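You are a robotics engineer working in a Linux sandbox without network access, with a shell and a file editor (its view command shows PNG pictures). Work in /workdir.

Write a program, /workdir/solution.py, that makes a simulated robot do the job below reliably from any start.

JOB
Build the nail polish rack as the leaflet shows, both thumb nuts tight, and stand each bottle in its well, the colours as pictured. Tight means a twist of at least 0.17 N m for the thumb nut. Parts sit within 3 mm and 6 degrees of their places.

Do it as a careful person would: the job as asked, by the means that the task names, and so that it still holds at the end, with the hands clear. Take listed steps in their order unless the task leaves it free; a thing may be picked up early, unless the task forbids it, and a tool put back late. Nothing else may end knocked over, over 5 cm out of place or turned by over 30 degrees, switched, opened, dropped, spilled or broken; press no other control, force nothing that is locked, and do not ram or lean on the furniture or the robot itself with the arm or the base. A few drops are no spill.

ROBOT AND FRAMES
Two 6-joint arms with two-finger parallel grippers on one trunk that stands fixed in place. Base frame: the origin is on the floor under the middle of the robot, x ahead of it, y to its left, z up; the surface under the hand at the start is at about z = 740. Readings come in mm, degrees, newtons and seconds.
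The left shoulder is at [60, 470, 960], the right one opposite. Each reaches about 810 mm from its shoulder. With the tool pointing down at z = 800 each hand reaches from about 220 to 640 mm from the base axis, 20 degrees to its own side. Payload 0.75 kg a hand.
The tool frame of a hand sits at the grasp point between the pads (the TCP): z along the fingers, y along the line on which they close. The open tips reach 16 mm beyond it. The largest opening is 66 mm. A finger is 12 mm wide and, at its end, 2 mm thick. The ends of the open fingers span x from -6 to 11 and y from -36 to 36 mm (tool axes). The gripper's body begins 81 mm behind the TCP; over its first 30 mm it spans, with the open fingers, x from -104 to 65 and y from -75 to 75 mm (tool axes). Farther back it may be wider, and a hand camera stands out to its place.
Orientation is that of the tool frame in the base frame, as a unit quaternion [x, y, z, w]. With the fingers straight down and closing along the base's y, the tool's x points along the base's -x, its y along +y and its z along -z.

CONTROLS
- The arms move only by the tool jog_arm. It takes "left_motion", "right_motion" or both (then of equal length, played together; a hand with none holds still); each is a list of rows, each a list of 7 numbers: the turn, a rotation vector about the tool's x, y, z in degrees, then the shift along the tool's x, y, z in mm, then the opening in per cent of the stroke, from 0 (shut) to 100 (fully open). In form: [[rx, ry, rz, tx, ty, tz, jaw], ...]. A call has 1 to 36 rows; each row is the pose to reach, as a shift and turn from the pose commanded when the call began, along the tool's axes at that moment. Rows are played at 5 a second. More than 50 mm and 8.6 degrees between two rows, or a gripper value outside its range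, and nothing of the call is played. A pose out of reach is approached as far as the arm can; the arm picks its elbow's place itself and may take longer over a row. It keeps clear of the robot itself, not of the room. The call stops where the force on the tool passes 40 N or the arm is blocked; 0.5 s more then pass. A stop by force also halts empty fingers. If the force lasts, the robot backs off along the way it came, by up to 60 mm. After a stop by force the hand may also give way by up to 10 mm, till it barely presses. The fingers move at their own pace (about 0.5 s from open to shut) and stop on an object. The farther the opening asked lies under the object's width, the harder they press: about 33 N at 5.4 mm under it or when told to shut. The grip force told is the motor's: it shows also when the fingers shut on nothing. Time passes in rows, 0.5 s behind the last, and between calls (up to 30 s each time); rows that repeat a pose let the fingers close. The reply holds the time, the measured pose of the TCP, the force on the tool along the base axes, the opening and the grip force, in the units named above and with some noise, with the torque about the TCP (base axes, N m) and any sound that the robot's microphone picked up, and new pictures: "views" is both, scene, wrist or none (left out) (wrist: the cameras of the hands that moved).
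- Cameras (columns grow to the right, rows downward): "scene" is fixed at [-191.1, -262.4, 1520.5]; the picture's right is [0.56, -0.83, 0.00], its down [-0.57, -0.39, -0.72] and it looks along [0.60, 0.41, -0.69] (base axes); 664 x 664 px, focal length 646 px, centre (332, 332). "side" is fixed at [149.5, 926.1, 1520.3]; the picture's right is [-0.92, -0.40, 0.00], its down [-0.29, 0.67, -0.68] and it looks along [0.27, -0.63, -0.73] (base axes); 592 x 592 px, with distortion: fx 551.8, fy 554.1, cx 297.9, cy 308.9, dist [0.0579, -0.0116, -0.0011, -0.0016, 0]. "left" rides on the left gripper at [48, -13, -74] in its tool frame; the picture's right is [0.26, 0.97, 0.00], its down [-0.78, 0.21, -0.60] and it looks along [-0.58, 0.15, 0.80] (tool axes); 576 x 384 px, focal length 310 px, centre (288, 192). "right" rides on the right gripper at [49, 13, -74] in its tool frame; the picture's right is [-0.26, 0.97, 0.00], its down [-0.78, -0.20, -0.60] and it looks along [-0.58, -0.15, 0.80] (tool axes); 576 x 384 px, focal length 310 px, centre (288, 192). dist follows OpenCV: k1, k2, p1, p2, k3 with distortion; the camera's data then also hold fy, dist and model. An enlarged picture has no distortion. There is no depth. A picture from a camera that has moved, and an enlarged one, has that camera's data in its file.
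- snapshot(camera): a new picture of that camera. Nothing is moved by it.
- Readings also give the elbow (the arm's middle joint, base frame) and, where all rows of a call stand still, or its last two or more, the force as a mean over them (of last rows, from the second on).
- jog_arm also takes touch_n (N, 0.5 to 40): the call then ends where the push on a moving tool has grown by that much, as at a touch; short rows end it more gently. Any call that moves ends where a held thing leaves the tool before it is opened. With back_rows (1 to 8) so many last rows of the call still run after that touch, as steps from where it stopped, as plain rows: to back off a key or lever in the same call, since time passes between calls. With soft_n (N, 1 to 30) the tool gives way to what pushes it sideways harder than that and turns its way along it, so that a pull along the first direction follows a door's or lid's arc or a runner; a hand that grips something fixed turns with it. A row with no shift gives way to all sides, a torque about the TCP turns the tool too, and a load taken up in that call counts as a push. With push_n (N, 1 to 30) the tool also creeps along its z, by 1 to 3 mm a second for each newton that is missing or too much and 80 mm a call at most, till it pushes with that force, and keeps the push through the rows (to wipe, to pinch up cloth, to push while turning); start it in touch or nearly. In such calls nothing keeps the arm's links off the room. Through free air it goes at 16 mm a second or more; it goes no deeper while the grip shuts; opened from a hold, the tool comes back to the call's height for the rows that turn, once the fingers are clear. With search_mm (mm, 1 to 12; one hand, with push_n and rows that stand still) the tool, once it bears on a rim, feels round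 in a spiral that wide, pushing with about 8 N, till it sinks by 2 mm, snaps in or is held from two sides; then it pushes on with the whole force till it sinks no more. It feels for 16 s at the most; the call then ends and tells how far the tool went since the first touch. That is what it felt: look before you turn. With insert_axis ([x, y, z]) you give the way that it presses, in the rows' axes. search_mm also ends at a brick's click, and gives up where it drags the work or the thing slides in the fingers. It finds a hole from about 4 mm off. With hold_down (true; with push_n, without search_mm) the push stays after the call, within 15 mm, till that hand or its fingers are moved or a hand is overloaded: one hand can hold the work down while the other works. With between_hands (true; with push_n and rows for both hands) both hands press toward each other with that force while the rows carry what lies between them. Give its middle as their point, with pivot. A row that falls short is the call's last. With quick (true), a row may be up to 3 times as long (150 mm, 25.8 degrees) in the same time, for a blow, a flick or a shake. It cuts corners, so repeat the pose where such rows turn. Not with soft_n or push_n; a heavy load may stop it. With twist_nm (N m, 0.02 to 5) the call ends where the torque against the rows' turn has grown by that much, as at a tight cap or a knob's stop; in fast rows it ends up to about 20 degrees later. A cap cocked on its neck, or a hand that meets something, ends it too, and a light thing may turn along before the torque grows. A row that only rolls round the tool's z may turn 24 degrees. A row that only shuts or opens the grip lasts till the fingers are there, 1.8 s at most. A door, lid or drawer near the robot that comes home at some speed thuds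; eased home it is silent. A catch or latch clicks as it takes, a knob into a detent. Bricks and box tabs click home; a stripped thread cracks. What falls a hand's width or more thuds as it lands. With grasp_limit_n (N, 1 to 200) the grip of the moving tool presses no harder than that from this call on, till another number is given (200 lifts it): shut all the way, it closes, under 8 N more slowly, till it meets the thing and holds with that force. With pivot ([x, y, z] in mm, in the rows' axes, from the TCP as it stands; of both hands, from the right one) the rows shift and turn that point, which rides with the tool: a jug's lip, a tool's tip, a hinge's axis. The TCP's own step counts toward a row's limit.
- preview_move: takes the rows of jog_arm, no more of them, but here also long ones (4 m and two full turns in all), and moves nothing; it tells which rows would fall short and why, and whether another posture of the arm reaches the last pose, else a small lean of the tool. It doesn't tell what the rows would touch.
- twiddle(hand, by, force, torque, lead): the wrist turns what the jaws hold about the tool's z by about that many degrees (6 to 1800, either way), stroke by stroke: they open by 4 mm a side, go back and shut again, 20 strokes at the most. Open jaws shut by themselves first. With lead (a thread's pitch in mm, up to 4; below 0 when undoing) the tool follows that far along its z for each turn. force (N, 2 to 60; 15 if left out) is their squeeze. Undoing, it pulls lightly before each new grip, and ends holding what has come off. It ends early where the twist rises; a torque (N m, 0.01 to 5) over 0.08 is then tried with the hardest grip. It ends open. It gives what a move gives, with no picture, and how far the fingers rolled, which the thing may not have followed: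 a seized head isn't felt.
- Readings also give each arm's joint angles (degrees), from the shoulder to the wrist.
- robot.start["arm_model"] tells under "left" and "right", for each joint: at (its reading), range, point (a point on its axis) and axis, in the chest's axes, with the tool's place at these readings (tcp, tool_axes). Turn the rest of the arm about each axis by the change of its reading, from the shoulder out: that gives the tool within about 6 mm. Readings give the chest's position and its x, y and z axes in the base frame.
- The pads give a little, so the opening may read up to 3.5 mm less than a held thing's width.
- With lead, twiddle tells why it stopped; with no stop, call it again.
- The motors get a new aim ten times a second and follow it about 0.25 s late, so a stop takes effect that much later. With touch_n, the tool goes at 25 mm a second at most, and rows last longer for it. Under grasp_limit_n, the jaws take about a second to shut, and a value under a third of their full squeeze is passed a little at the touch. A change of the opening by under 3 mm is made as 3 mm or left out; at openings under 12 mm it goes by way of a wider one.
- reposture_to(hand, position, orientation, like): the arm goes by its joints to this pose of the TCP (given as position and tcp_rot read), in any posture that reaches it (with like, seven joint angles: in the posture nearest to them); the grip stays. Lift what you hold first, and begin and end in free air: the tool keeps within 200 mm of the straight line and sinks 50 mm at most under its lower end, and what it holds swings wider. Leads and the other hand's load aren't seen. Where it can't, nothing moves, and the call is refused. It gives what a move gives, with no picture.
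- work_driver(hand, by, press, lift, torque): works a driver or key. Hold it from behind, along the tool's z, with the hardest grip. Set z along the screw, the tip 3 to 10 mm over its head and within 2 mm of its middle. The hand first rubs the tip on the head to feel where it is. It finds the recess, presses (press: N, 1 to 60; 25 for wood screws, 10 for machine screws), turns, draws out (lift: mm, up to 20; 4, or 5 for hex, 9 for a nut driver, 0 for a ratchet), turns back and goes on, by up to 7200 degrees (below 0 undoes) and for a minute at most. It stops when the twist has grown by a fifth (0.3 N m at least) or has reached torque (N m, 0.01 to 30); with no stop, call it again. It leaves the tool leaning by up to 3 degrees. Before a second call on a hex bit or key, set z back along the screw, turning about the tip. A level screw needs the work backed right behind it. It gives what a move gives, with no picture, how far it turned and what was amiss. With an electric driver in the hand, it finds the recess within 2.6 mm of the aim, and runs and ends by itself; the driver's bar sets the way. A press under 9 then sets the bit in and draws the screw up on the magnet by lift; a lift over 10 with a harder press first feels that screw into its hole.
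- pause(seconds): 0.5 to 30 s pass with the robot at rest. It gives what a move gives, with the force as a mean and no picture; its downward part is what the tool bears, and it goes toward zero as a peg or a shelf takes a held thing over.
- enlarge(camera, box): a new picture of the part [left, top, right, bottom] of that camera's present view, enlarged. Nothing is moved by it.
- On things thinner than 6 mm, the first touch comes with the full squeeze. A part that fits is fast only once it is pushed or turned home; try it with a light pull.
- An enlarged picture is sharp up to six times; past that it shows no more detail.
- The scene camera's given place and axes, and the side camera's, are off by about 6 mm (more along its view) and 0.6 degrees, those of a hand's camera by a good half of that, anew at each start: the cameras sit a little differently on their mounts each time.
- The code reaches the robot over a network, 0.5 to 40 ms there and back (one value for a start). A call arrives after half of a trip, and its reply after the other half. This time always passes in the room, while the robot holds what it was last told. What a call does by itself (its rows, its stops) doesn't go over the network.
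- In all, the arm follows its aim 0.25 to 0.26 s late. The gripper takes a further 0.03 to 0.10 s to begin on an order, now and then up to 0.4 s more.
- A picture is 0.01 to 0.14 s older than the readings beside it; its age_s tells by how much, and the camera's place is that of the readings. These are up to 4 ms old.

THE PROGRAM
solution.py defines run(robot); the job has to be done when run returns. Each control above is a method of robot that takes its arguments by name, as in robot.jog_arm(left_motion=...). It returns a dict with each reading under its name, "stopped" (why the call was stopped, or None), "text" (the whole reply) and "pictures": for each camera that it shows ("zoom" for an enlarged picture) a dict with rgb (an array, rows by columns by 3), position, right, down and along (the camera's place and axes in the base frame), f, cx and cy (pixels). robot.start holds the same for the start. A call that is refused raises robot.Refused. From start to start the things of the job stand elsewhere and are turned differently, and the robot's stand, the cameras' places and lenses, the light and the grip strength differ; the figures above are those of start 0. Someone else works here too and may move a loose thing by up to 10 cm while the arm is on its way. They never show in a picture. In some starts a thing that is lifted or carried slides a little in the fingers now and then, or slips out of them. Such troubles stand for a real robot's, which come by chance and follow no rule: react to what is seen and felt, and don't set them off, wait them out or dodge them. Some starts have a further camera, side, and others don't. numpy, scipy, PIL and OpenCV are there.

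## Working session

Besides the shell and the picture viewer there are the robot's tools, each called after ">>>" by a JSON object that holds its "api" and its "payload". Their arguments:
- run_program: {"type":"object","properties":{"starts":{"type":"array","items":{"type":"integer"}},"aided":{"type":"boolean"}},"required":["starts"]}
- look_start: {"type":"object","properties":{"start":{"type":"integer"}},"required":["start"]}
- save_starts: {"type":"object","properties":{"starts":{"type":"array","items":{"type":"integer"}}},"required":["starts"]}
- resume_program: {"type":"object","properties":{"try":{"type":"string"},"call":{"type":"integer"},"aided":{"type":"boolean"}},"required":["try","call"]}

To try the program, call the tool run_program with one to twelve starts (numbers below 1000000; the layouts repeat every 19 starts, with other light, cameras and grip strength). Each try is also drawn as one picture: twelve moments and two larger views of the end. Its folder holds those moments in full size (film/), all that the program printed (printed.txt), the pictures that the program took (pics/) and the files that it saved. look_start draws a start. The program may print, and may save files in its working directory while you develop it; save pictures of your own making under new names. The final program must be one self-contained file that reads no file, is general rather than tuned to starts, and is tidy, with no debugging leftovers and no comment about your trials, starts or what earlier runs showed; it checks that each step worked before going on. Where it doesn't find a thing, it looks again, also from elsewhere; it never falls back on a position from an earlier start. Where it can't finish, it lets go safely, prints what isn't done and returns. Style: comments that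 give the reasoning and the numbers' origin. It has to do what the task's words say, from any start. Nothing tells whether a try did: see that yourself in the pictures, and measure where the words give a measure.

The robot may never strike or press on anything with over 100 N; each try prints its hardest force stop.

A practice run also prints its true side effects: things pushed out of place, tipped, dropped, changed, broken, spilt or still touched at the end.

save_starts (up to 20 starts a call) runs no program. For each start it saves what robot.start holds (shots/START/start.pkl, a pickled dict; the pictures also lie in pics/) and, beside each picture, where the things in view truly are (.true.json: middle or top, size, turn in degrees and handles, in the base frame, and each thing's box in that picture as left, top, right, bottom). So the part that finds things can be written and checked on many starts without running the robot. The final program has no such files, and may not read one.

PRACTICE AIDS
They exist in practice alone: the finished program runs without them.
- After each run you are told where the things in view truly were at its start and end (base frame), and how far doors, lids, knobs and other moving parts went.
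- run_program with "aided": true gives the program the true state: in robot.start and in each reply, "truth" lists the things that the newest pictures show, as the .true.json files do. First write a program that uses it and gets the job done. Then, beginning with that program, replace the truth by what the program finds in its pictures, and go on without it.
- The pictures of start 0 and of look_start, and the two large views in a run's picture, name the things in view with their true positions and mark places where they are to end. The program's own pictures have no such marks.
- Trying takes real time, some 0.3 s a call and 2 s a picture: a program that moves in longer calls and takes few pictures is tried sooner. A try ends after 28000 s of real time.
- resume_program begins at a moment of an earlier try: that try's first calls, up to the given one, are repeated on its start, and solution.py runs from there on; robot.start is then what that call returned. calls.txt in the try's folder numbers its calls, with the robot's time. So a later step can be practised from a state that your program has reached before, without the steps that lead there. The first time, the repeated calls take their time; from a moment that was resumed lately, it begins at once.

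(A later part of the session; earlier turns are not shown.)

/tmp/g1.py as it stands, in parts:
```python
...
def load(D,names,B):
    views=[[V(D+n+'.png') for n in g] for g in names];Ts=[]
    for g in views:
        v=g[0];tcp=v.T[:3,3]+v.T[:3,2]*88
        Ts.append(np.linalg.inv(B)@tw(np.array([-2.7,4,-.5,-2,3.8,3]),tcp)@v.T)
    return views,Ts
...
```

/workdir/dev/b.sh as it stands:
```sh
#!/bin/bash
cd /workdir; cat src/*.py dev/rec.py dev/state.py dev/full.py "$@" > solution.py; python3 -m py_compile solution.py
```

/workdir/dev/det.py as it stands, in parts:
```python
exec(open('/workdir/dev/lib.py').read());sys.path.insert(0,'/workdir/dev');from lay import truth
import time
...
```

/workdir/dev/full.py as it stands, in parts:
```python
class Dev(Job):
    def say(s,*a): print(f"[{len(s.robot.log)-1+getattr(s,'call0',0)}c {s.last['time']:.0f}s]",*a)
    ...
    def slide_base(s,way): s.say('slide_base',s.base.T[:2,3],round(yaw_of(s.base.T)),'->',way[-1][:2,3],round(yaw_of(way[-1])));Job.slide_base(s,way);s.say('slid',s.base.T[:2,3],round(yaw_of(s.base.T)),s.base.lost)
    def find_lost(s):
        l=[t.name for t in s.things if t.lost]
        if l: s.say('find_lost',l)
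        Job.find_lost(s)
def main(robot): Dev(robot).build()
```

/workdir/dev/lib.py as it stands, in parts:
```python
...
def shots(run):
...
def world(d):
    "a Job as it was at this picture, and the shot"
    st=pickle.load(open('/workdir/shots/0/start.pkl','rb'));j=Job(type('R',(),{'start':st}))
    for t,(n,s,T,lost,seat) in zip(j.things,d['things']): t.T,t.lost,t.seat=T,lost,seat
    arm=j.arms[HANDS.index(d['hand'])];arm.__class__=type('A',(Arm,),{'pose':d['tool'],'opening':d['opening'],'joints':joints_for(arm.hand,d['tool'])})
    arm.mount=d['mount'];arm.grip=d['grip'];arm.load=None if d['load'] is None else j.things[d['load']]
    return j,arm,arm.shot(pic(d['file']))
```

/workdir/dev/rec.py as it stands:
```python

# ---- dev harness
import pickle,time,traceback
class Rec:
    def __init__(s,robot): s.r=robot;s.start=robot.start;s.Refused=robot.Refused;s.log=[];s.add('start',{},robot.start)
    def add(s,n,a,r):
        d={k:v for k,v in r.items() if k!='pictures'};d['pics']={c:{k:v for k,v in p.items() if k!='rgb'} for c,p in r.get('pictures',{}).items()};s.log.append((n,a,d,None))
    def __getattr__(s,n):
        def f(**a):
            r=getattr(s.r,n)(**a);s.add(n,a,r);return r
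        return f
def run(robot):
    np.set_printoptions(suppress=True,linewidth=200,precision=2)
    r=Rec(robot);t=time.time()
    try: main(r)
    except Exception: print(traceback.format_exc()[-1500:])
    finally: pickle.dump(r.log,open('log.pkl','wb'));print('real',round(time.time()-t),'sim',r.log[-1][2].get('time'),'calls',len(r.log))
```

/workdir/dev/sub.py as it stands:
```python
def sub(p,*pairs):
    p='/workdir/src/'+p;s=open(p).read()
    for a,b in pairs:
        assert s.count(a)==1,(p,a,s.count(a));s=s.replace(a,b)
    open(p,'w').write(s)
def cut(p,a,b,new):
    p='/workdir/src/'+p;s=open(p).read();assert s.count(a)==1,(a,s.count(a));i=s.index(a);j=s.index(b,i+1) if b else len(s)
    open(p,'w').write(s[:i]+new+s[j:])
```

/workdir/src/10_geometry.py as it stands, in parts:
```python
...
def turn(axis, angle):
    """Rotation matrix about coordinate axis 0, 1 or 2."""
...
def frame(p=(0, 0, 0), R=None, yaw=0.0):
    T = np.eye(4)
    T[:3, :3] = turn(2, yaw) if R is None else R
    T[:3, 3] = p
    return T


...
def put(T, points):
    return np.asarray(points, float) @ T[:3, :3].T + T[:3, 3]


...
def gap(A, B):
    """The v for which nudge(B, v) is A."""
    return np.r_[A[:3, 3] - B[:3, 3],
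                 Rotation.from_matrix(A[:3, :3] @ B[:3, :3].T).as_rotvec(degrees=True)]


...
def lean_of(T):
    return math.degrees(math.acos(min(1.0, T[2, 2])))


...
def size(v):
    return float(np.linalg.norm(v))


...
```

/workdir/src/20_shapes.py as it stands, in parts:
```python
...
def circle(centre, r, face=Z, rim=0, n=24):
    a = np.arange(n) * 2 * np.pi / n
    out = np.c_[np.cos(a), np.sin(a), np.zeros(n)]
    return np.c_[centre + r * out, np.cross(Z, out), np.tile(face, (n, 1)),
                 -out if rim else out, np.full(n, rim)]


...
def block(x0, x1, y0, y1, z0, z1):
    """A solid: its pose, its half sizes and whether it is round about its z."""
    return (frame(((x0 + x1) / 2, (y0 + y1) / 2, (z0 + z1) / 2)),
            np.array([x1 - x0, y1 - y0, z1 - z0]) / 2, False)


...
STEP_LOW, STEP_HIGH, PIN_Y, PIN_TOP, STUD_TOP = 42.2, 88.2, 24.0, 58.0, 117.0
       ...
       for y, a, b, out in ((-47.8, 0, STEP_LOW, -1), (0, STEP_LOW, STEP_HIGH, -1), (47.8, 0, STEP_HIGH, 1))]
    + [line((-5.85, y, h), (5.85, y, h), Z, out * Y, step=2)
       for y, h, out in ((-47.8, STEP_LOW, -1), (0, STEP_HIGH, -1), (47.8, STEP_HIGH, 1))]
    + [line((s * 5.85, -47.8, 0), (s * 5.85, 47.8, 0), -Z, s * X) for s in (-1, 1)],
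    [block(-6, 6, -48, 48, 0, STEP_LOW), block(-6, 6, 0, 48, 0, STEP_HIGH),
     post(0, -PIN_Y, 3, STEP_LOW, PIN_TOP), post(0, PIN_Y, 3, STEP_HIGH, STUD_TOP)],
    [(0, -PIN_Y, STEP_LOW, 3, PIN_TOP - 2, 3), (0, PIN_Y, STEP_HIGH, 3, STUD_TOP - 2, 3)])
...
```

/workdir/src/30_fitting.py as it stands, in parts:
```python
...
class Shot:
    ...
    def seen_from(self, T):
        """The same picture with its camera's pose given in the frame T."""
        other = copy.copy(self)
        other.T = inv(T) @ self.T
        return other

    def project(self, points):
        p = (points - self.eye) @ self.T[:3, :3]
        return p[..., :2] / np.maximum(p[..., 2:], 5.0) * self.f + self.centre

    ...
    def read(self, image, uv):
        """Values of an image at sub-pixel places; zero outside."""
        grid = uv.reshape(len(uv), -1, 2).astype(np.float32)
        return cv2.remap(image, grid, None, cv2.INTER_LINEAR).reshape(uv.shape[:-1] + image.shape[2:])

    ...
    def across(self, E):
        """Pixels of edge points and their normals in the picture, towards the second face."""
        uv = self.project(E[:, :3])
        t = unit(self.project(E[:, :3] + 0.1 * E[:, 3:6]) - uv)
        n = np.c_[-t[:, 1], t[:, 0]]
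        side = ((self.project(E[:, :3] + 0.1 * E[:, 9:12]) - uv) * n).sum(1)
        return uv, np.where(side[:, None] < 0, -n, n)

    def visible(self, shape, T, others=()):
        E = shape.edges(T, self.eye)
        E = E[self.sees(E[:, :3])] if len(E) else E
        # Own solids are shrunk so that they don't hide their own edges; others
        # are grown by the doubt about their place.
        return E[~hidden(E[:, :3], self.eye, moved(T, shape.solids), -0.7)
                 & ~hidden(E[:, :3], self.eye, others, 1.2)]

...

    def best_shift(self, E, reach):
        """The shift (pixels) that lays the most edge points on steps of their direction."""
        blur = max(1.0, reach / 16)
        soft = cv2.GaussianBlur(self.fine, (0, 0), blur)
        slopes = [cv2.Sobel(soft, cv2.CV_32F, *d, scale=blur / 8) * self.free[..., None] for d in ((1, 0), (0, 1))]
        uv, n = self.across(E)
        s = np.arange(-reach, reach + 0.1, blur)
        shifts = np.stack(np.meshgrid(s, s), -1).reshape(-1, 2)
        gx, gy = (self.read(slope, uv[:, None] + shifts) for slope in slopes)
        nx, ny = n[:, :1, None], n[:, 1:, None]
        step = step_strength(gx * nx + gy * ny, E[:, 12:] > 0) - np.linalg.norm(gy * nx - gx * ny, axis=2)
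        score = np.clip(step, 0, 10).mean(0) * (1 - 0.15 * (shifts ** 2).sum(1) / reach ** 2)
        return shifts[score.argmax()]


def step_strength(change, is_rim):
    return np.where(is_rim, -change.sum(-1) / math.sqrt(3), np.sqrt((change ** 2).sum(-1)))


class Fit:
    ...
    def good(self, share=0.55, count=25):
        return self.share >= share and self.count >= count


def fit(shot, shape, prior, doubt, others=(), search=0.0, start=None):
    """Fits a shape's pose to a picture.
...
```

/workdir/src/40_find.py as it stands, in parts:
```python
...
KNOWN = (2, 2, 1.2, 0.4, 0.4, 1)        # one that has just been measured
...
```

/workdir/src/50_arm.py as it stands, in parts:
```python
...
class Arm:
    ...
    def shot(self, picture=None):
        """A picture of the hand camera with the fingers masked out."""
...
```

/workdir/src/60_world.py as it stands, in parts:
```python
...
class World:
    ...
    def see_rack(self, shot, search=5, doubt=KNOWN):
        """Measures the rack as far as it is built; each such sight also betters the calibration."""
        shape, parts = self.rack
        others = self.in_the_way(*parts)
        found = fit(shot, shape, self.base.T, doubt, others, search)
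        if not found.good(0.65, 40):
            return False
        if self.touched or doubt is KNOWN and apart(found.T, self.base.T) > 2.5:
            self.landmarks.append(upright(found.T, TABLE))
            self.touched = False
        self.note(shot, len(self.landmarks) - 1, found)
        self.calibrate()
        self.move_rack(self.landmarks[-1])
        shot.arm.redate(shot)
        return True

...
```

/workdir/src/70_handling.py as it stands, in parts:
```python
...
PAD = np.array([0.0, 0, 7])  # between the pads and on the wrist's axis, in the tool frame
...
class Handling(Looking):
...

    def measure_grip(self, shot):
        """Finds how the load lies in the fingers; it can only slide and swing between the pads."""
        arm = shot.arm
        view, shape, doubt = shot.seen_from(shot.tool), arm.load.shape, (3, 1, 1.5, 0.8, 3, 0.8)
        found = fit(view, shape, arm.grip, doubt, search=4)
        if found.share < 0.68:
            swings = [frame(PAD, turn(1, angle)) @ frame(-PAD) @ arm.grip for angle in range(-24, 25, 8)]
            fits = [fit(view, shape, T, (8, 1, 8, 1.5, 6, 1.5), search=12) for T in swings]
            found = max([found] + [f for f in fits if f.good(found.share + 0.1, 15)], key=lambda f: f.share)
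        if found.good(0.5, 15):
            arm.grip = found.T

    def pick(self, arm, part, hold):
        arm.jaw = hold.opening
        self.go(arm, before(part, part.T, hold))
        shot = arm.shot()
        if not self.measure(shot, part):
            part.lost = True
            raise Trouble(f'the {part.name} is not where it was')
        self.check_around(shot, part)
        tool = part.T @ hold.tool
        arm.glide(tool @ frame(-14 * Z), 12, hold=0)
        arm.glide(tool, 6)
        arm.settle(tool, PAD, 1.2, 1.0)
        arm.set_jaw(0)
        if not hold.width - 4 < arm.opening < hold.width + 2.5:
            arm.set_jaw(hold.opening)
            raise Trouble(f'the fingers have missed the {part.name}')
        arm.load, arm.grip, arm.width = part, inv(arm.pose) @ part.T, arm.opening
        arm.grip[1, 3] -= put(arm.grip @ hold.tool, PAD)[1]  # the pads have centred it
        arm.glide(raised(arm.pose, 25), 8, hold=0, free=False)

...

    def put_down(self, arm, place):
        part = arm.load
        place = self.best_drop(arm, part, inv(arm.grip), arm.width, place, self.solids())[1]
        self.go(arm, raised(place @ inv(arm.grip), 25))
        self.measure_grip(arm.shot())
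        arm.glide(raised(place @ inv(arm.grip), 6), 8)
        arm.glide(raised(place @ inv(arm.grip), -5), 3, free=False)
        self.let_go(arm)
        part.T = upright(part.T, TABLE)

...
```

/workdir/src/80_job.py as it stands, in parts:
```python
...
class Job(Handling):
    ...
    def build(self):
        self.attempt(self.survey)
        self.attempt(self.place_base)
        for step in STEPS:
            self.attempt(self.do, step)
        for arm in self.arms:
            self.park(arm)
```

```bash
cd /workdir; cat > /tmp/e.py <<'EOF'
exec(open('/workdir/dev/sub.py').read())
sub('20_shapes.py',("""h), Z, out * Y, step=2)""","""h), Z, out * Y, step=1)"""),
("""-Z, s * X) for s in (-1, 1)],
    [block(-6""","""-Z, s * X) for s in (-1, 1)]
    + [circle((0, PIN_Y, STUD_TOP + 0.3), 2.0, n=14), circle((0, -PIN_Y, PIN_TOP), 1.75, n=10)],
    [block(-6"""))
cut('30_fitting.py',"    def best_shift","\n\ndef step_strength",'''    def slopes(self, blur):
        soft = cv2.GaussianBlur(self.fine, (0, 0), blur)
        return [cv2.Sobel(soft, cv2.CV_32F, *d, scale=blur / 8) * self.free[..., None] for d in ((1, 0), (0, 1))]

    def agreement(self, E, slopes, uv):
        """How well the edge points lie on steps of their direction, for each column of trial pixels."""
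        n = self.across(E)[1]
        gx, gy = (self.read(slope, uv) for slope in slopes)
        nx, ny = n[:, :1, None], n[:, 1:, None]
        step = step_strength(gx * nx + gy * ny, E[:, 12:] > 0) - np.linalg.norm(gy * nx - gx * ny, axis=2)
        return np.clip(step, 0, 10).mean(0)

    def best_shift(self, E, reach):
        """The shift (pixels) that suits the most edge points."""
        blur = max(1.0, reach / 16)
        s = np.arange(-reach, reach + 0.1, blur)
        shifts = np.stack(np.meshgrid(s, s), -1).reshape(-1, 2)
        score = self.agreement(E, self.slopes(blur), self.project(E[:, :3])[:, None] + shifts)
        return shifts[np.argmax(score * (1 - 0.15 * (shifts ** 2).sum(1) / reach ** 2))]
''')
cut('70_handling.py',"    def measure_grip","    def pick",'''    def measure_grip(self, shot):
        """Finds how the load lies in the fingers; it can only slide and swing between the pads."""
        arm = shot.arm
        view, shape, doubt = shot.seen_from(shot.tool), arm.load.shape, (3, 1, 2, 0.8, 3, 0.8)
        shifts = np.array(list(itertools.product(np.arange(-10, 10.1, 0.8), (-0.5, 0, 0.5), np.arange(-12, 18))))
        slopes, starts = view.slopes(1.8), []
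        for angle in np.arange(-24, 24.1, 1.5):
            T = frame(PAD, turn(1, angle)) @ frame(-PAD) @ arm.grip
            E = view.visible(shape, T)
            if len(E) > 15:
                E = E[::1 + len(E) // 120]
                score = view.agreement(E, slopes, view.project(E[:, None, :3] + shifts)) * (1 - abs(angle) / 100)
                starts.append((score.max(), frame(shifts[score.argmax()]) @ T))
        found = fit(view, shape, arm.grip, doubt, search=3)
        for _, T in sorted(starts, key=lambda start: -start[0])[:4]:
            other = fit(view, shape, T, doubt)
            if other.good(found.share + 0.04, 15):
                found = other
        if found.good(0.5, 15):
            arm.grip = found.T
        return found

''')
sub('60_world.py',("if not found.good(0.65, 40):","if not (found.good(0.65, 40) or found.good(0.8, 14) and doubt is KNOWN):"))
EOF
python3 /tmp/e.py
cat > /tmp/t.py <<'EOF'
exec(open('/workdir/dev/lib.py').read());import time
for run in('026_start38','026_start41','026_start42'):
  S=shots(run)
  for d in [d for d in S.values() if d['load'] is not None and d['by'][-1] in('insert','put_down')][:6]:
    j,a,s=world(d);g0=a.grip;t0=time.time();f=j.measure_grip(s)
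    t=min(d['truth'],key=lambda t:size(t['centre']-d['tool'][:3,3]))
    print(run,d['call'],a.load.name,f'{time.time()-t0:.1f}s',round(f.share,2),f.count,gap(f.T,g0),put(d['tool']@f.T,(0,0,a.load.shape.height/2))-t['centre'],round(lean_of(d['tool']@f.T),1),t.get('tilt'))
EOF
python3 /tmp/t.py
```

```text
026_start38 54 side 1.7s 0.76 92 [-2.4  -0.46  5.01  0.34 -2.29  0.08] [ 0.73  0.88 -0.05] 2.0 3
026_start38 61 side 1.9s 0.77 92 [-4.99  0.89  6.37 -0.66 -3.36  0.1 ] [0.04 1.18 0.05] 3.1 4
026_start38 68 side 1.7s 0.73 88 [-1.69 -0.89  7.76  0.66 -1.38  0.23] [0.46 0.94 0.08] 1.8 3
026_start38 75 side 1.8s 0.62 76 [-5.8   0.9   7.68  0.02 -3.34 -0.16] [ 0.43  0.45 -0.07] 3.2 5
026_start38 82 side 1.8s 0.68 82 [-9.58 -1.07 14.73  0.38 -7.25  0.9 ] [0.41 1.18 0.53] 7.1 7
026_start38 89 side 1.8s 0.65 79 [-10.09   0.28  17.2   -0.71  -7.5    0.48] [0.67 0.61 0.56] 7.4 8
026_start41 55 blue bottle 1.2s 0.81 60 [-0.23 -0.38 -0.07  0.5   0.13  0.  ] [ 4.45 -1.86  1.07] 0.4 0
026_start41 70 thumb nut 0.6s 0.81 39 [-0.19  0.04 -0.46 -0.04  0.11 -0.  ] [ 2.21 -2.11  0.21] 0.4 0
026_start41 119 side 1.6s 0.95 115 [ 0.44 -0.34 -1.2   0.25  0.15  0.09] [ 0.25 -1.2  -0.07] 0.7 0
026_start41 128 side 2.6s 0.93 113 [ 0.16 -0.02 -0.16  0.06  0.2   0.15] [ 0.66 -1.86  0.39] 0.4 0
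026_start41 137 side 2.6s 0.94 115 [ 0.03 -0.16 -0.1   0.17  0.12  0.24] [ 0.01 -2.07 -0.34] 0.4 0
026_start41 146 side 2.2s 0.87 107 [ 0.2   0.13 -0.14 -0.05  0.24 -0.03] [ 0.06 -1.58  0.37] 0.3 1
026_start42 54 white bottle 1.1s 0.8 61 [ 0.24 -0.3  -0.52  0.29 -0.38  0.  ] [ 7.57 -3.88 -0.58] 0.3 0
026_start42 102 side 1.0s 0.82 113 [ 0.51 -0.32  0.85  0.26  1.01  0.06] [ 7.36 -3.25  0.2 ] 1.2 0
026_start42 109 side 1.2s 0.83 116 [-0.06  0.14  0.11 -0.1  -0.12  0.09] [ 7.15 -3.35 -0.72] 0.2 1
026_start42 116 side 1.1s 0.83 116 [-0.36  0.16  0.03 -0.14 -0.43  0.06] [ 7.6  -2.61  0.39] 0.6 2
026_start42 121 side 1.2s 0.85 119 [-0.21 -0.07  0.08  0.04 -0.32  0.04] [ 6.99 -2.25 -0.42] 0.3 1
026_start42 128 side 1.1s 0.81 113 [-0.12  0.03  0.05 -0.03 -0.2  -0.02] [ 6.68 -2.32 -0.5 ] 0.2 1
```

```bash
cd /workdir; cat > /tmp/e.py <<'EOF'
exec(open('/workdir/dev/sub.py').read())
cut('70_handling.py',"    def measure_grip","    def pick",'''    def slid_grips(self, view, shape, grip):
        """The likeliest poses of a load that may have slid and swung between the pads."""
        shifts = np.array(list(itertools.product(np.arange(-10, 10.1, 0.8), (-0.5, 0, 0.5), np.arange(-12, 18))))
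        slopes, options = view.slopes(1.8), []
        for angle in np.arange(-24, 24.1, 1.5):
            T = frame(PAD, turn(1, angle)) @ frame(-PAD) @ grip
            E = view.visible(shape, T)
            if len(E) > 15:
                E = E[::1 + len(E) // 120]
                score = view.agreement(E, slopes, view.project(E[:, None, :3] + shifts)) * (1 - abs(angle) / 100)
                options.append((score.max(), frame(shifts[score.argmax()]) @ T))
        return [T for _, T in sorted(options, key=lambda option: -option[0])[:4]]

    def measure_grip(self, shot):
        """Finds how the load lies in the fingers."""
        arm = shot.arm
        view, shape, doubt = shot.seen_from(shot.tool), arm.load.shape, (3, 1, 2, 0.8, 3, 0.8)
        found = fit(view, shape, arm.grip, doubt, search=3)
        for T in self.slid_grips(view, shape, arm.grip) if found.share < 0.88 else ():
            other = fit(view, shape, T, doubt)
            if other.good(found.share + 0.04, 15):
                found = other
        if found.good(0.5, 15):
            arm.grip = found.T
        return found

''')
EOF
python3 /tmp/e.py
python3 - <<'EOF'
s=open('/workdir/dev/rec.py').read()
s=s[:s.index('def run(')]+'''def run(robot):
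    np.set_printoptions(suppress=True,linewidth=200,precision=1)
    r=Rec(robot);t=time.time()
    with open('log.txt','w',buffering=1) as f,contextlib.redirect_stdout(f):
        try: main(r)
        except Exception: print(traceback.format_exc()[-1200:])
    pickle.dump(r.log,open('log.pkl','wb'));L=open('log.txt').read().splitlines()
    print(*[l[:120] for l in L if ' s: ' in l][:8],L[-1][:150],sep='\\n');print('real',round(time.time()-t))
'''
open('/workdir/dev/rec.py','w').write(s)
s=open('/workdir/dev/full.py').read()
s=s.replace("    def find_lost(s):","""    def measure_grip(s,shot):
        g=shot.arm.grip;f=Job.measure_grip(s,shot);print('   grip',round(f.share,2),f.count,gap(f.T,g));return f
    def find_lost(s):""")
s=s.replace("def main(robot): Dev(robot).build()","def main(robot):\n    w=Dev(robot);w.build();w.say('END')")
open('/workdir/dev/full.py','w').write(s)
EOF
dev/b.sh
```

```text
(no output)
```

>>> {"api": "run_program", "payload": {"starts": [38,41,42], "aided": true}}

```text
start 38: the program ran to its end; ended at 917 s after 521 calls; force stops 0; side effects: none; picture: runs/027_start38/film.png
truly, at the start (base frame, mm): rack base middle [346.0, 21.0, 751.0], turned 7.0 degrees; stepped rack side middle [362.0, 339.0, 804.0], turned -107.0 degrees; rack tier middle [432.0, 644.0, 749.0], turned 16.0 degrees; stepped rack side middle [342.0, 276.0, 804.0], turned -107.0 degrees; rack tier middle [461.0, 505.0, 749.0], turned -166.0 degrees; red nail polish middle [476.0, -173.0, 779.0], turned -106.0 degrees; pink nail polish middle [378.0, -121.0, 779.0], turned 0.0 degrees; white nail polish middle [237.0, 217.0, 779.0], turned 38.0 degrees; orange nail polish middle [336.0, -194.0, 779.0], turned 9.0 degrees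; yellow nail polish middle [431.0, -241.0, 779.0], turned 22.0 degrees; green nail polish middle [595.0, -162.0, 779.0], turned 95.0 degrees; blue nail polish middle [458.0, -118.0, 779.0], turned 22.0 degrees; purple nail polish middle [538.0, -57.0, 779.0], turned 121.0 degrees; black nail polish middle [587.0, 47.0, 779.0], turned -43.0 degrees; thumb nut middle [398.0, 159.0, 746.0], turned 147.0 degrees; thumb nut middle [350.0, 159.0, 746.0], turned 74.0 degrees
truly, at the end (base frame, mm): rack base middle [347.0, 21.0, 751.0], turned 6.0 degrees; stepped rack side middle [250.0, 32.0, 808.0], turned 6.0 degrees; rack tier middle [348.0, 18.0, 801.0], turned 7.0 degrees; stepped rack side middle [439.0, 54.0, 808.0], turned 7.0 degrees; rack tier middle [342.0, 67.0, 847.0], turned -173.0 degrees; red nail polish middle [304.0, -41.0, 791.0], turned -15.0 degrees; pink nail polish middle [354.0, -35.0, 791.0], turned -144.0 degrees; white nail polish middle [403.0, -30.0, 791.0], turned 30.0 degrees; orange nail polish middle [298.0, 13.0, 839.0], turned 45.0 degrees; yellow nail polish middle [348.0, 19.0, 839.0], turned 74.0 degrees; green nail polish middle [398.0, 23.0, 839.0], turned 131.0 degrees; blue nail polish middle [293.0, 60.0, 885.0], turned 29.0 degrees; purple nail polish middle [342.0, 67.0, 885.0], turned 158.0 degrees; black nail polish middle [392.0, 73.0, 885.0], turned -81.0 degrees; thumb nut middle [436.0, 77.0, 862.0], turned -51.0 degrees; thumb nut middle [248.0, 55.0, 862.0], turned -137.0 degrees
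[521c 917s] END
real 1352

start 41: the program ran to its end; ended at 1432 s after 869 calls; force stops 0; side effects: none; picture: runs/027_start41/film.png
truly, at the start (base frame, mm): rack base middle [517.0, 83.0, 751.0], turned 93.0 degrees; stepped rack side middle [441.0, 339.0, 804.0], turned -83.0 degrees; rack tier middle [624.0, 585.0, 749.0], turned -159.0 degrees; stepped rack side middle [449.0, 274.0, 804.0], turned -83.0 degrees; rack tier middle [529.0, 413.0, 749.0], turned 174.0 degrees; red nail polish middle [337.0, -265.0, 779.0], turned -57.0 degrees; pink nail polish middle [483.0, -253.0, 779.0], turned -7.0 degrees; white nail polish middle [463.0, -192.0, 779.0], turned 44.0 degrees; orange nail polish middle [685.0, -181.0, 779.0], turned 119.0 degrees; yellow nail polish middle [654.0, 185.0, 779.0], turned 143.0 degrees; green nail polish middle [557.0, -285.0, 779.0], turned -150.0 degrees; blue nail polish middle [308.0, -19.0, 779.0], turned -49.0 degrees; purple nail polish middle [461.0, -128.0, 779.0], turned -85.0 degrees; black nail polish middle [647.0, 124.0, 779.0], turned -12.0 degrees; thumb nut middle [377.0, 198.0, 746.0], turned 7.0 degrees; thumb nut middle [285.0, 319.0, 746.0], turned 159.0 degrees
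truly, at the end (base frame, mm): rack base middle [343.0, 83.0, 751.0], turned 94.0 degrees; stepped rack side middle [329.0, -13.0, 808.0], turned 94.0 degrees; rack tier middle [298.0, 80.0, 847.0], turned 94.0 degrees; stepped rack side middle [315.0, 176.0, 808.0], turned 94.0 degrees; rack tier middle [345.0, 84.0, 801.0], turned 95.0 degrees; red nail polish middle [404.0, 38.0, 791.0], turned -97.0 degrees; pink nail polish middle [399.0, 87.0, 791.0], turned -78.0 degrees; white nail polish middle [396.0, 138.0, 791.0], turned 18.0 degrees; orange nail polish middle [349.0, 34.0, 839.0], turned -132.0 degrees; yellow nail polish middle [346.0, 84.0, 839.0], turned 27.0 degrees; green nail polish middle [342.0, 133.0, 839.0], turned -175.0 degrees; blue nail polish middle [301.0, 31.0, 885.0], turned -45.0 degrees; purple nail polish middle [298.0, 80.0, 885.0], turned -66.0 degrees; black nail polish middle [295.0, 130.0, 885.0], turned -53.0 degrees; thumb nut middle [291.0, 175.0, 862.0], turned 4.0 degrees; thumb nut middle [305.0, -15.0, 862.0], turned 102.0 degrees
855 s: something holds the right arm up
864 s: something holds the right arm up
874 s: something holds the right arm up
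884 s: something holds the right arm up
893 s: something holds the right arm up
1227 s: the red bottle does not go in
1385 s: the rack is not where it was
[869c 1432s] END
real 2128

start 42: the program ran to its end; ended at 1134 s after 601 calls; force stops 0; side effects: none; picture: runs/027_start42/film.png
truly, at the start (base frame, mm): rack base middle [523.0, -9.0, 751.0], turned -67.0 degrees; stepped rack side middle [581.0, 346.0, 804.0], turned -103.0 degrees; rack tier middle [632.0, 426.0, 749.0], turned 178.0 degrees; stepped rack side middle [565.0, 282.0, 804.0], turned -103.0 degrees; rack tier middle [518.0, 635.0, 749.0], turned -84.0 degrees; red nail polish middle [335.0, -51.0, 779.0], turned -117.0 degrees; pink nail polish middle [249.0, -224.0, 779.0], turned 75.0 degrees; white nail polish middle [341.0, 264.0, 779.0], turned 50.0 degrees; orange nail polish middle [320.0, 69.0, 779.0], turned 140.0 degrees; yellow nail polish middle [530.0, -214.0, 779.0], turned -92.0 degrees; green nail polish middle [440.0, -207.0, 779.0], turned 2.0 degrees; blue nail polish middle [655.0, -192.0, 779.0], turned -70.0 degrees; purple nail polish middle [262.0, 97.0, 779.0], turned 79.0 degrees; black nail polish middle [446.0, -357.0, 779.0], turned 74.0 degrees; thumb nut middle [449.0, 548.0, 746.0], turned 21.0 degrees; thumb nut middle [244.0, 201.0, 746.0], turned -158.0 degrees
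truly, at the end (base frame, mm): rack base middle [396.0, 193.0, 751.0], turned -67.0 degrees; stepped rack side middle [380.0, 288.0, 808.0], turned -67.0 degrees; rack tier middle [395.0, 192.0, 801.0], turned 113.0 degrees; stepped rack side middle [453.0, 113.0, 808.0], turned -67.0 degrees; rack tier middle [439.0, 210.0, 847.0], turned 113.0 degrees; red nail polish middle [326.0, 217.0, 791.0], turned 160.0 degrees; pink nail polish middle [345.0, 170.0, 791.0], turned 7.0 degrees; white nail polish middle [364.0, 125.0, 791.0], turned -63.0 degrees; orange nail polish middle [375.0, 238.0, 839.0], turned -153.0 degrees; yellow nail polish middle [395.0, 192.0, 839.0], turned 5.0 degrees; green nail polish middle [414.0, 146.0, 839.0], turned 99.0 degrees; blue nail polish middle [420.0, 257.0, 885.0], turned -19.0 degrees; purple nail polish middle [440.0, 210.0, 885.0], turned 101.0 degrees; black nail polish middle [458.0, 165.0, 885.0], turned 141.0 degrees; thumb nut middle [402.0, 298.0, 862.0], turned -46.0 degrees; thumb nut middle [475.0, 122.0, 862.0], turned -163.0 degrees
456 s: the left arm was stopped: stopped in row 34 (left hand): the held thing left the tool; the commanded pose is now 
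480 s: the left arm was stopped: stopped in row 27 (left hand): the held thing left the tool; the commanded pose is now 
508 s: the left arm was stopped: stopped in row 30 (left hand): the held thing left the tool; the commanded pose is now 
[601c 1134s] END
real 1605
```

View /workdir/runs/027_start38/film.png

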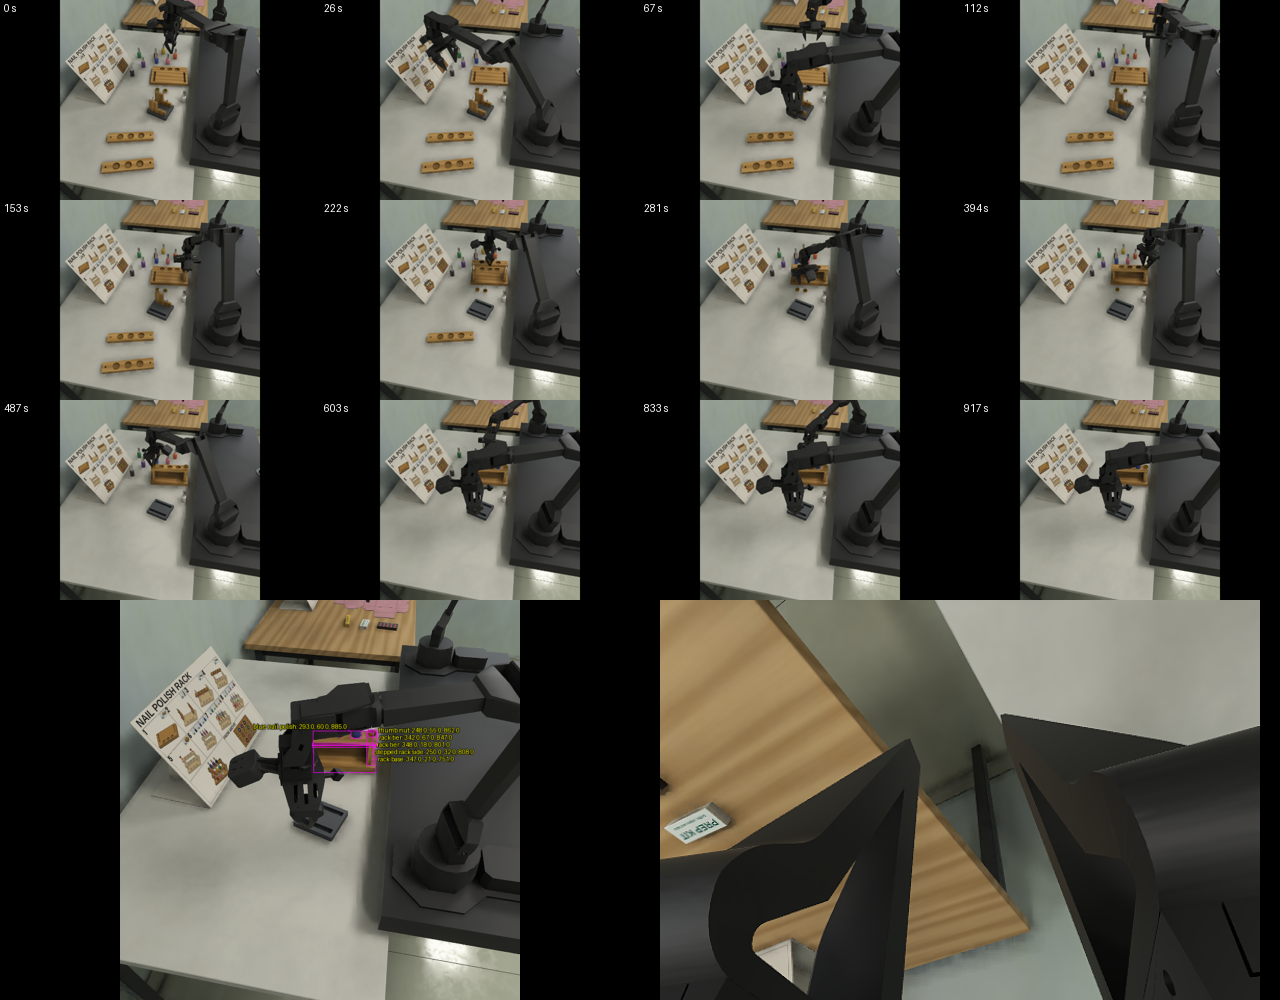

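```bash
cd /workdir; cat runs/027_start38/log.txt | sed 's/array//g; s/np.float64//g; s/  */ /g' | cut -c1-130
```

```text
[0c 0s] ==== survey 
[45c 78s] lost ['black bottle'] [-0.9 -0.4 0.3 1.7 0.6 -1.4] [-0.2 -0.4 0.3 0.8 -0.8 2.2]
[45c 78s] ==== place_base 
[45c 78s] find_lost ['black bottle']
[66c 125s] ==== 0 side
[66c 125s] pick left side 0 [362.5 338.5]
 grip 0.89 100 [ 0.2 0.3 -0.6 -0.2 0.5 -0.1]
 grip 0.74 84 [-0. 0.1 0. -0.1 -0. -0.1]
entered side [ 0.1 0.4 4. -0.5 -0.3 0.3] -7.6 [-2.1, 4.7, 0.2]
home 1.1 [-5.0, 10.4, 10.2]
misfit side [((0.72), 101, ([-0.2, -0.1, -1.1, -0.3, -0.1, -0.1]))]
[85c 163s] ==== 1 side
[85c 163s] pick left side 0 [342.8 275.5]
 grip 0.8 90 [ 0. -0.1 -0.7 0.1 0.3 0. ]
 grip 0.74 84 [-0.3 0.3 0.2 -0.2 -0.3 -0.1]
entered side [ 0.4 0.3 5.9 0.1 -0.1 0.1] -6.0 [-2.0, 2.9, 0.0]
home 1.0 [-0.6, 1.6, 15.4]
misfit side [((0.86), 123, ([ 0. , 0.2, -0.3, 0. , -0.2, -0.3]))]
[106c 201s] ==== 2 tier
[106c 201s] pick left tier 0 [428.2 645.7]
 grip 0.91 121 [ 0.2 0.1 4.3 -0.3 -0.2 0.3]
 grip 0.89 118 [-0.1 0.1 0.2 -0.2 -0.1 0. ]
entered tier [-0.5 0.7 9.2 0.6 0.2 -0.2] -6.4 [-3.7, 4.0, 0.1]
home -0.1 [0.5, -1.9, 13.9]
misfit tier [((0.99), 134, ([ 0.2, -0.3, -0.2, 0.2, -0.2, -0.1]))]
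[129c 240s] ==== 3 tier
[129c 240s] pick left tier 0 [458.9 506.6]
 grip 0.96 129 [ 0.2 0.1 3.3 0.1 -0.3 -0.4]
 grip 0.96 129 [-0. 0. 0. -0. -0.1 0. ]
entered tier [-0. -0.3 22.9 0.5 0.4 -0.1] -5.3 [1.3, -0.1, -0.3]
home -0.3 [1.3, 0.5, 15.7]
misfit tier [((0.98), 124, ([ 0.2, -0.1, -0.4, 0.1, -0.2, -0.1]))]
[149c 274s] ==== 4 thumb nut
[149c 274s] pick left thumb nut 0 [351.1 159.7]
 grip 0.88 42 [ 1.6 0.2 -0.8 -0.1 2.4 -0. ]
 grip 0.88 42 [-0.2 -0. 0.2 -0.1 0.1 0. ]
entered thumb nut [ 0.4 -0.1 6. 0.9 0.2 -0. ] -4.8 [0.3, 2.3, 2.5]
stroke 0.08 150 [0.11, -0.03, 0.0] False
stroke 0.08 150 [-0.04, -0.18, 0.01] False
stroke 0.08 150 [0.06, 0.07, 0.03] False
stroke 0.08 150 [0.03, 0.03, 0.02] False
stroke 0.08 150 [-0.13, -0.03, 0.05] False
stroke 0.08 150 [0.19, 0.16, 0.03] False
stroke 0.08 66 [0.16, 0.04, -0.13] True
stroke 0.26 -122 [0.14, 0.03, -0.05] True
misfit thumb nut [((0.86), 50, ([ 0.3, 0.3, -0.3, -0.6, -0. , -0. ]))]
[211c 410s] ==== 5 thumb nut
[211c 410s] pick left thumb nut 0 [399.4 159.8]
 grip 0.9 43 [ 1.2 0.1 4.2 -0. 1.9 -0. ]
 grip 0.9 44 [-0.4 0. 0.9 0. 0.7 -0. ]
entered thumb nut [ 0.6 -0.1 6.6 0.9 0.5 -0.1] -4.2 [-1.0, 2.3, 6.8]
stroke 0.08 150 [-0.06, -0.15, 0.02] False
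stroke 0.08 150 [0.01, -0.03, 0.01] False
stroke 0.08 150 [0.19, 0.0, 0.05] False
stroke 0.08 150 [-0.03, -0.03, 0.02] False
stroke 0.08 150 [-0.1, -0.19, 0.06] False
stroke 0.08 150 [0.16, 0.06, 0.07] False
stroke 0.08 76 [-0.08, -0.05, -0.24] True
stroke 0.26 -130 [0.16, 0.21, -0.06] True
misfit thumb nut [((0.86), 49, ([-0.5, 0.1, -0.2, -0.3, -0.2, 0. ]))]
[277c 538s] ==== 6 blue bottle
[277c 538s] pick right blue bottle 10 [ 462. -118.]
 grip 0.74 59 [ 0.3 0.7 -0.9 -1. 0.3 0.2]
 grip 0.84 68 [ 0.5 0. 0.1 -0. 0.6 0. ]
entered blue bottle [ 0.4 -0.8 7.6 -0.9 0.4 -0.2] -2.4 [-1.9, -2.4, 2.6]
home -0.0 [2.0, 8.2, 2.0]
misfit blue bottle [((0.81), 76, ([ 0.9, 0.6, -0.8, -0.1, 0.1, 0. ]))]
[299c 575s] ==== 7 purple bottle
[299c 575s] pick right purple bottle 20 [541.4 -55.1]
 grip 0.62 57 [ 0.2 0.1 -1.1 -0.3 0.7 0.1]
 grip 0.75 69 [ 0.6 0.1 -0.5 -0. 0.2 0. ]
entered purple bottle [ 0.6 -0.6 8.3 -0.5 -0. 0.2] -1.7 [-3.4, -4.1, 1.9]
 grip 0.66 61 [-0.7 -0.1 0.3 0. -0.7 -0. ]
 grip 0.77 69 [-0.1 0. -0.2 0. -0.5 -0. ]
entered purple bottle [-0.2 -0.6 3.2 -0.1 0.4 0.3] -6.8 [-2.2, -5.0, 0.6]
home 0.1 [1.4, 0.8, 11.8]
misfit purple bottle [((0.85), 71, ([ 0.2, 0.5, 0.7, 0.5, -0.4, 0. ]))]
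[328c 619s] ==== 8 black bottle
[328c 619s] pick left black bottle 30 [589.7 48. ]
 grip 0.67 59 [-0.1 -0.3 -2.5 0.8 0.8 -0.4]
 grip 0.65 57 [ 0.1 -0.1 -0.1 0.1 0.1 -0.1]
entered black bottle [-0.6 0.2 6.1 0.6 1. 0. ] -3.9 [-1.0, 0.4, 1.2]
home 0.6 [0.0, 1.5, 12.7]
misfit black bottle [((0.75), 42, ([ 0. , -0.4, 0.9, -0.5, -0.2, -0. ]))]
[347c 655s] ==== 9 orange bottle
[347c 655s] pick right orange bottle 0 [ 339.7 -193.2]
 grip 0.87 65 [ 0.1 -0.2 -0. 0. 0.6 -0. ]
 grip 0.85 63 [-0.5 0. -2.6 0.2 -2.1 -0. ]
entered orange bottle [ 0.7 -0.3 7.7 1.6 0.3 0. ] -2.3 [0.3, 1.8, 1.2]
home 1.9 [-3.4, -7.2, 6.6]
misfit orange bottle [((0.82), 77, ([ 0.8, 0.7, 1.5, 0.6, -0.2, 0. ]))]
[374c 696s] ==== 10 yellow bottle
[374c 696s] pick right yellow bottle 0 [ 432.1 -239.6]
 grip 0.83 62 [ 0.6 0.5 -0.2 -0.8 0.8 0. ]
 grip 0.89 65 [-0.4 -0. -2.2 0.1 -1.8 -0. ]
entered yellow bottle [ 1.3 -0.4 7.3 1.4 -0.5 0.4] -2.7 [0.9, 1.9, 0.9]
home 1.5 [-4.7, -8.1, 4.5]
misfit yellow bottle [((0.84), 78, ([ 1.1, 0.3, 2.2, 0.8, -0.3, -0. ]))]
[400c 731s] ==== 11 green bottle
[400c 731s] pick right green bottle 10 [ 596.8 -159.2]
 grip 0.83 68 [ 0.5 0.7 -1.7 -1. 0.4 0.2]
 grip 0.88 72 [-0.1 0.1 -0.1 -0.1 -0.1 0. ]
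entered green bottle [ 1.2 -1.1 5.4 -0.1 0. -0.1] -4.6 [0.2, 2.5, 1.7]
home 0.4 [1.8, 0.4, 11.3]
misfit green bottle [((0.77), 73, ([ 1.1, -0.8, -0.1, -0.4, 0.6, 0. ]))]
[426c 769s] ==== 12 red bottle
[426c 769s] pick right red bottle 0 [ 477. -171.1]
 grip 0.83 62 [-0.5 0.2 0.1 -0.5 0.6 0. ]
 grip 0.87 65 [ 0.3 0.1 0.5 -0.2 0.5 0. ]
entered red bottle [ 0.6 -1. 6.5 -1. 0.3 -0. ] -3.5 [-3.2, -3.4, 4.3]
home -1.5 [-1.1, 1.0, 14.2]
misfit red bottle [((0.76), 70, ([ 0. , 0.1, -1.2, -0.2, -0.2, 0. ]))]
[449c 802s] ==== 13 pink bottle
[449c 802s] pick right pink bottle 0 [ 381.6 -121.3]
 grip 0.68 54 [ 0. -0.3 9. -0.1 1.4 0. ]
 grip 0.78 62 [ 0.2 0.2 -0.8 -0. -0.3 0. ]
entered pink bottle [ 1.1 -2. 6.4 -0.9 0.6 0.1] -3.6 [-3.8, -5.1, 0.0]
home -1.6 [1.3, 2.0, 9.0]
misfit pink bottle [((0.78), 74, ([ 0.3, 0.5, -0.6, 0.5, -0.5, 0. ]))]
[474c 840s] ==== 14 white bottle
[474c 840s] pick left white bottle 10 [236.5 215.3]
 grip 0.8 63 [-0.8 1.2 -0. -1.1 0.1 0.2]
 grip 0.82 64 [-0.1 -0. -0.9 -0.1 -0.8 0. ]
entered white bottle [-0.2 0.5 8.7 -0.7 -0.2 0.1] -1.3 [1.0, -1.9, 0.7]
 grip 0.79 62 [-0.5 -0.2 1.1 0.2 0.1 -0. ]
 grip 0.82 64 [-0.1 -0.1 -0.7 0.1 -0.7 -0. ]
entered white bottle [-0.4 0.8 9.2 -0.5 -0.1 0.1] -0.8 [1.1, -2.2, 2.4]
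 grip 0.74 57 [-0.5 -0.2 1. 0.2 0. -0. ]
 grip 0.82 63 [-0.2 0. -0.9 -0. -0.9 0. ]
entered white bottle [-0.6 0.5 6.1 -0.5 -0. -0.2] -3.9 [-3.6, 4.8, 0.9]
home 1.4 [-7.4, 10.7, 5.5]
misfit white bottle [((0.79), 74, ([-0. , -0.7, 1.2, -0.3, -0.3, 0. ]))]
[521c 917s] END
```

```bash
cd /workdir; cat > dev/l.sh <<'EOF'
#!/bin/bash
# l.sh run [from-pattern [to-pattern]]
sed -n "/${2:-.}/,/${3:-^XXX}/p" /workdir/runs/$1*/log.txt | sed 's/array//g; s/np.float64//g; s/  */ /g; s/\[ /[/g' | grep -v 'stroke 0.08 1[45]. .*False' | cut -c1-${W:-130}
EOF
chmod +x dev/l.sh; dev/l.sh 027_start41 '==== 0' | grep -v misfit | awk '/ grip/{printf "g%s ",$2;next}{print}'
```

```text
[98c 183s] ==== 0 side
[108c 200s] pick left side 0 [444.7 337.1]
g0.92 g0.85 entered side [-0.8 0.8 1.2 0. 0.5 -0.2] -10.4 [-3.5, 6.3, -0.8]
home -0.5 [-1.6, 2.3, 16.0]
[132c 239s] ==== 1 side
[132c 239s] pick left side 0 [452.2 271.6]
g0.92 g0.79 entered side [-2.4 0.6 1.7 -0. 1.2 -0.5] -9.4 [-0.5, 2.5, 1.0]
home 0.6 [-4.4, 3.5, 26.7]
[157c 281s] ==== 2 tier
[157c 281s] pick left tier 0 [533.2 410.6]
g0.97 g0.94 entered tier [-1.2 1. 9.8 0.3 0.4 -0.2] -5.5 [-2.1, 2.3, 0.5]
home -0.3 [-2.1, 1.9, 9.0]
[177c 315s] ==== 3 tier
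[177c 315s] pick left tier 0 [629. 583.2]
g0.96 g0.96 entered tier [-0.4 1.8 23.6 2.7 0.9 -0.1] -0.6 [-1.5, 3.4, 2.0]
g0.99 g0.95 entered tier [-0.2 -1.2 24.6 -2.3 -0. -0.3] -0.4 [-1.6, 2.8, 2.0]
g0.92 g0.98 entered tier [-0.6 1.3 25.8 1.5 0.6 -0.2] -0.5 [-1.4, 2.2, 2.8]
g0.95 g0.98 entered tier [-0.5 -1.4 26.1 -1.4 -0. -0.4] -0.4 [-3.8, 5.0, 0.6]
g0.94 g0.95 entered tier [0.2 0.5 24.6 2.3 -0.1 -0.1] -0.5 [1.2, 0.0, 2.6]
g0.89 g0.95 entered tier [0.3 0.4 21.2 0.5 0.2 -0.1] -6.7 [-0.2, -0.1, 0.5]
home -0.2 [-3.0, -0.4, 13.2]
[241c 413s] ==== 4 thumb nut
[241c 413s] pick left thumb nut 0 [287.8 317.4]
g0.94 g0.94 entered thumb nut [-0.1 0.6 7.7 1. 0.8 0. ] -3.1 [-1.3, 2.5, -0.2]
stroke 0.08 79 [-0.14, 0.01, -0.11] True
stroke 0.26 -135 [-0.19, -0.1, -0.03] True
[320c 553s] ==== 5 thumb nut
[320c 553s] pick left thumb nut 0 [336.4 255.7]
g0.87 g0.94 entered thumb nut [-0.6 0.1 6.7 1.1 0.8 0.2] -4.1 [-2.3, 1.9, 5.5]
stroke 0.08 80 [-0.13, -0.02, -0.22] True
stroke 0.26 -146 [0.03, -0.05, -0.04] True
[380c 669s] ==== 6 blue bottle
[380c 669s] pick left blue bottle 0 [405.9 547.9]
g0.88 g0.89 entered blue bottle [0. 0.4 4.1 0.3 0.2 -0.1] -5.9 [-1.7, 4.8, -0.4]
home 0.0 [-0.1, -0.3, 15.5]
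[401c 702s] ==== 7 purple bottle
[412c 726s] pick right purple bottle 10 [463.4 -130.4]
g0.83 g0.93 entered purple bottle [-0.6 -1.3 9.5 -0.1 0.1 -0. ] -0.5 [-1.7, -4.7, 1.9]
g0.86 g0.96 entered purple bottle [-0.8 -1.1 8. -1. 0.4 0.1] -2.0 [-2.4, -6.6, 0.9]
g0.86 g0.95 entered purple bottle [-1.3 -0.5 7.8 -1. 0.3 0.1] -2.2 [-1.5, -6.1, 0.4]
home -0.1 [4.2, 9.5, 3.8]
[460c 790s] ==== 8 black bottle
[460c 790s] pick left black bottle 30 [651.9 121.1]
g0.76 g0.75 entered black bottle [1. -1.7 3. -1.3 -1.1 -0.3] -7.0 [-0.4, 0.4, 2.2]
home 2.0 [-5.7, 6.6, 9.8]
[485c 833s] ==== 9 orange bottle
[485c 833s] pick right orange bottle 30 [686.4 -184.4]
855 s: something holds the right arm up
[500c 857s] pick right orange bottle 30 [686.4 -184.4]
864 s: something holds the right arm up
[506c 867s] pick right orange bottle 30 [686.1 -184.5]
874 s: something holds the right arm up
[512c 876s] pick right orange bottle 30 [686.3 -184.4]
884 s: something holds the right arm up
[519c 886s] pick right orange bottle 30 [686.1 -184.4]
893 s: something holds the right arm up
[525c 895s] pick right orange bottle 30 [686.1 -184.6]
g0.82 g0.75 entered orange bottle [-0.6 -1.7 8.2 -0.7 -0.2 0. ] -1.8 [-3.6, -4.6, 3.5]
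g0.82 g0.75 entered orange bottle [-2.3 -2.4 10.6 -0.1 0.8 -0.4] 0.6 [1.9, 1.4, 8.9]
g0.79 g0.76 entered orange bottle [-0.5 -1.2 4.8 -0.9 -0.1 -0.2] -5.2 [-3.3, -3.7, 1.1]
home 0.4 [3.8, 2.2, 12.0]
[579c 968s] ==== 10 yellow bottle
[579c 968s] pick left yellow bottle 20 [658.8 180.9]
g0.84 g0.83 entered yellow bottle [-1.5 0.1 5.3 -1.3 2.6 0. ] -4.7 [0.7, -0.4, 2.6]
home 1.9 [-0.7, 1.5, 18.2]
[604c 1012s] ==== 11 green bottle
[604c 1012s] pick right green bottle 0 [558.1 -287.4]
[615c 1033s] put_down right [302.5 -100. ]
g0.84 [622c 1046s] pick left green bottle 10 [302.4 -98.8]
g0.8 g0.94 entered green bottle [-0.8 0.7 5. 0.5 0.5 0.1] -5.0 [-0.5, 1.7, 0.3]
home 0.6 [0.2, 3.2, 20.6]
[645c 1086s] ==== 12 red bottle
[645c 1086s] pick right red bottle 20 [337.2 -265.4]
g0.87 g0.88 entered red bottle [-1.1 -2.1 9.9 -0.6 -0. -0.3] -0.1 [1.9, 3.2, 3.9]
g0.82 g0.86 entered red bottle [-1.7 -2.9 10.4 -1.4 0.3 -0. ] 0.4 [-5.5, -7.8, 4.1]
g0.77 g0.87 entered red bottle [-1.1 -1. 8.8 -0.7 -0.3 0.1] -1.2 [-2.1, -3.6, 2.5]
g0.86 g0.82 entered red bottle [-2.1 -5.2 10.7 -1.3 0.6 0.1] 0.7 [-1.4, -0.7, 5.7]
g0.79 g0.9 entered red bottle [-2. -1.7 9.9 -1.1 -0.3 0.3] -0.1 [-4.0, -5.7, 2.9]
g0.86 g0.85 entered red bottle [-0.5 -2.6 9.1 -0.8 0.5 0.2] -0.9 [-1.0, 1.4, 3.9]
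[742c 1214s] put_down right [402.5 -92.5]
g0.82 1227 s: the red bottle does not go in
[750c 1230s] pick left red bottle 20 [401.3 -92.7]
g0.82 g0.76 entered red bottle [0.2 0.9 7.1 -0.7 0.6 -0.3] -2.9 [-2.3, 1.9, 0.8]
home 1.7 [-1.0, 3.1, 12.4]
[781c 1276s] ==== 13 pink bottle
[781c 1276s] pick right pink bottle -30 [483.5 -255.6]
g0.94 g0.96 entered pink bottle [-2.5 -3.7 12. -0.3 0.2 0. ] 2.0 [-1.5, -1.3, 5.9]
g0.94 g0.93 entered pink bottle [-0.7 -0.6 7. 2. 0.1 0. ] -3.0 [0.4, -0.3, 0.2]
home 2.1 [-7.6, -10.0, 2.7]
[825c 1337s] ==== 14 white bottle
[825c 1337s] pick right white bottle 0 [464.3 -193.7]
[833c 1351s] put_down right [305. -100.]
g0.81 [840c 1362s] pick left white bottle 10 [303.1 -101. ]
g0.86 1385 s: the rack is not where it was
[850c 1389s] find_lost ['base']
g0.86 g0.84 entered white bottle [-0.1 0.4 6.6 0.5 0.1 0.2] -3.4 [-2.1, 0.1, 0.8]
home 0.6 [-0.5, 1.8, 16.8]
[869c 1432s] END
```

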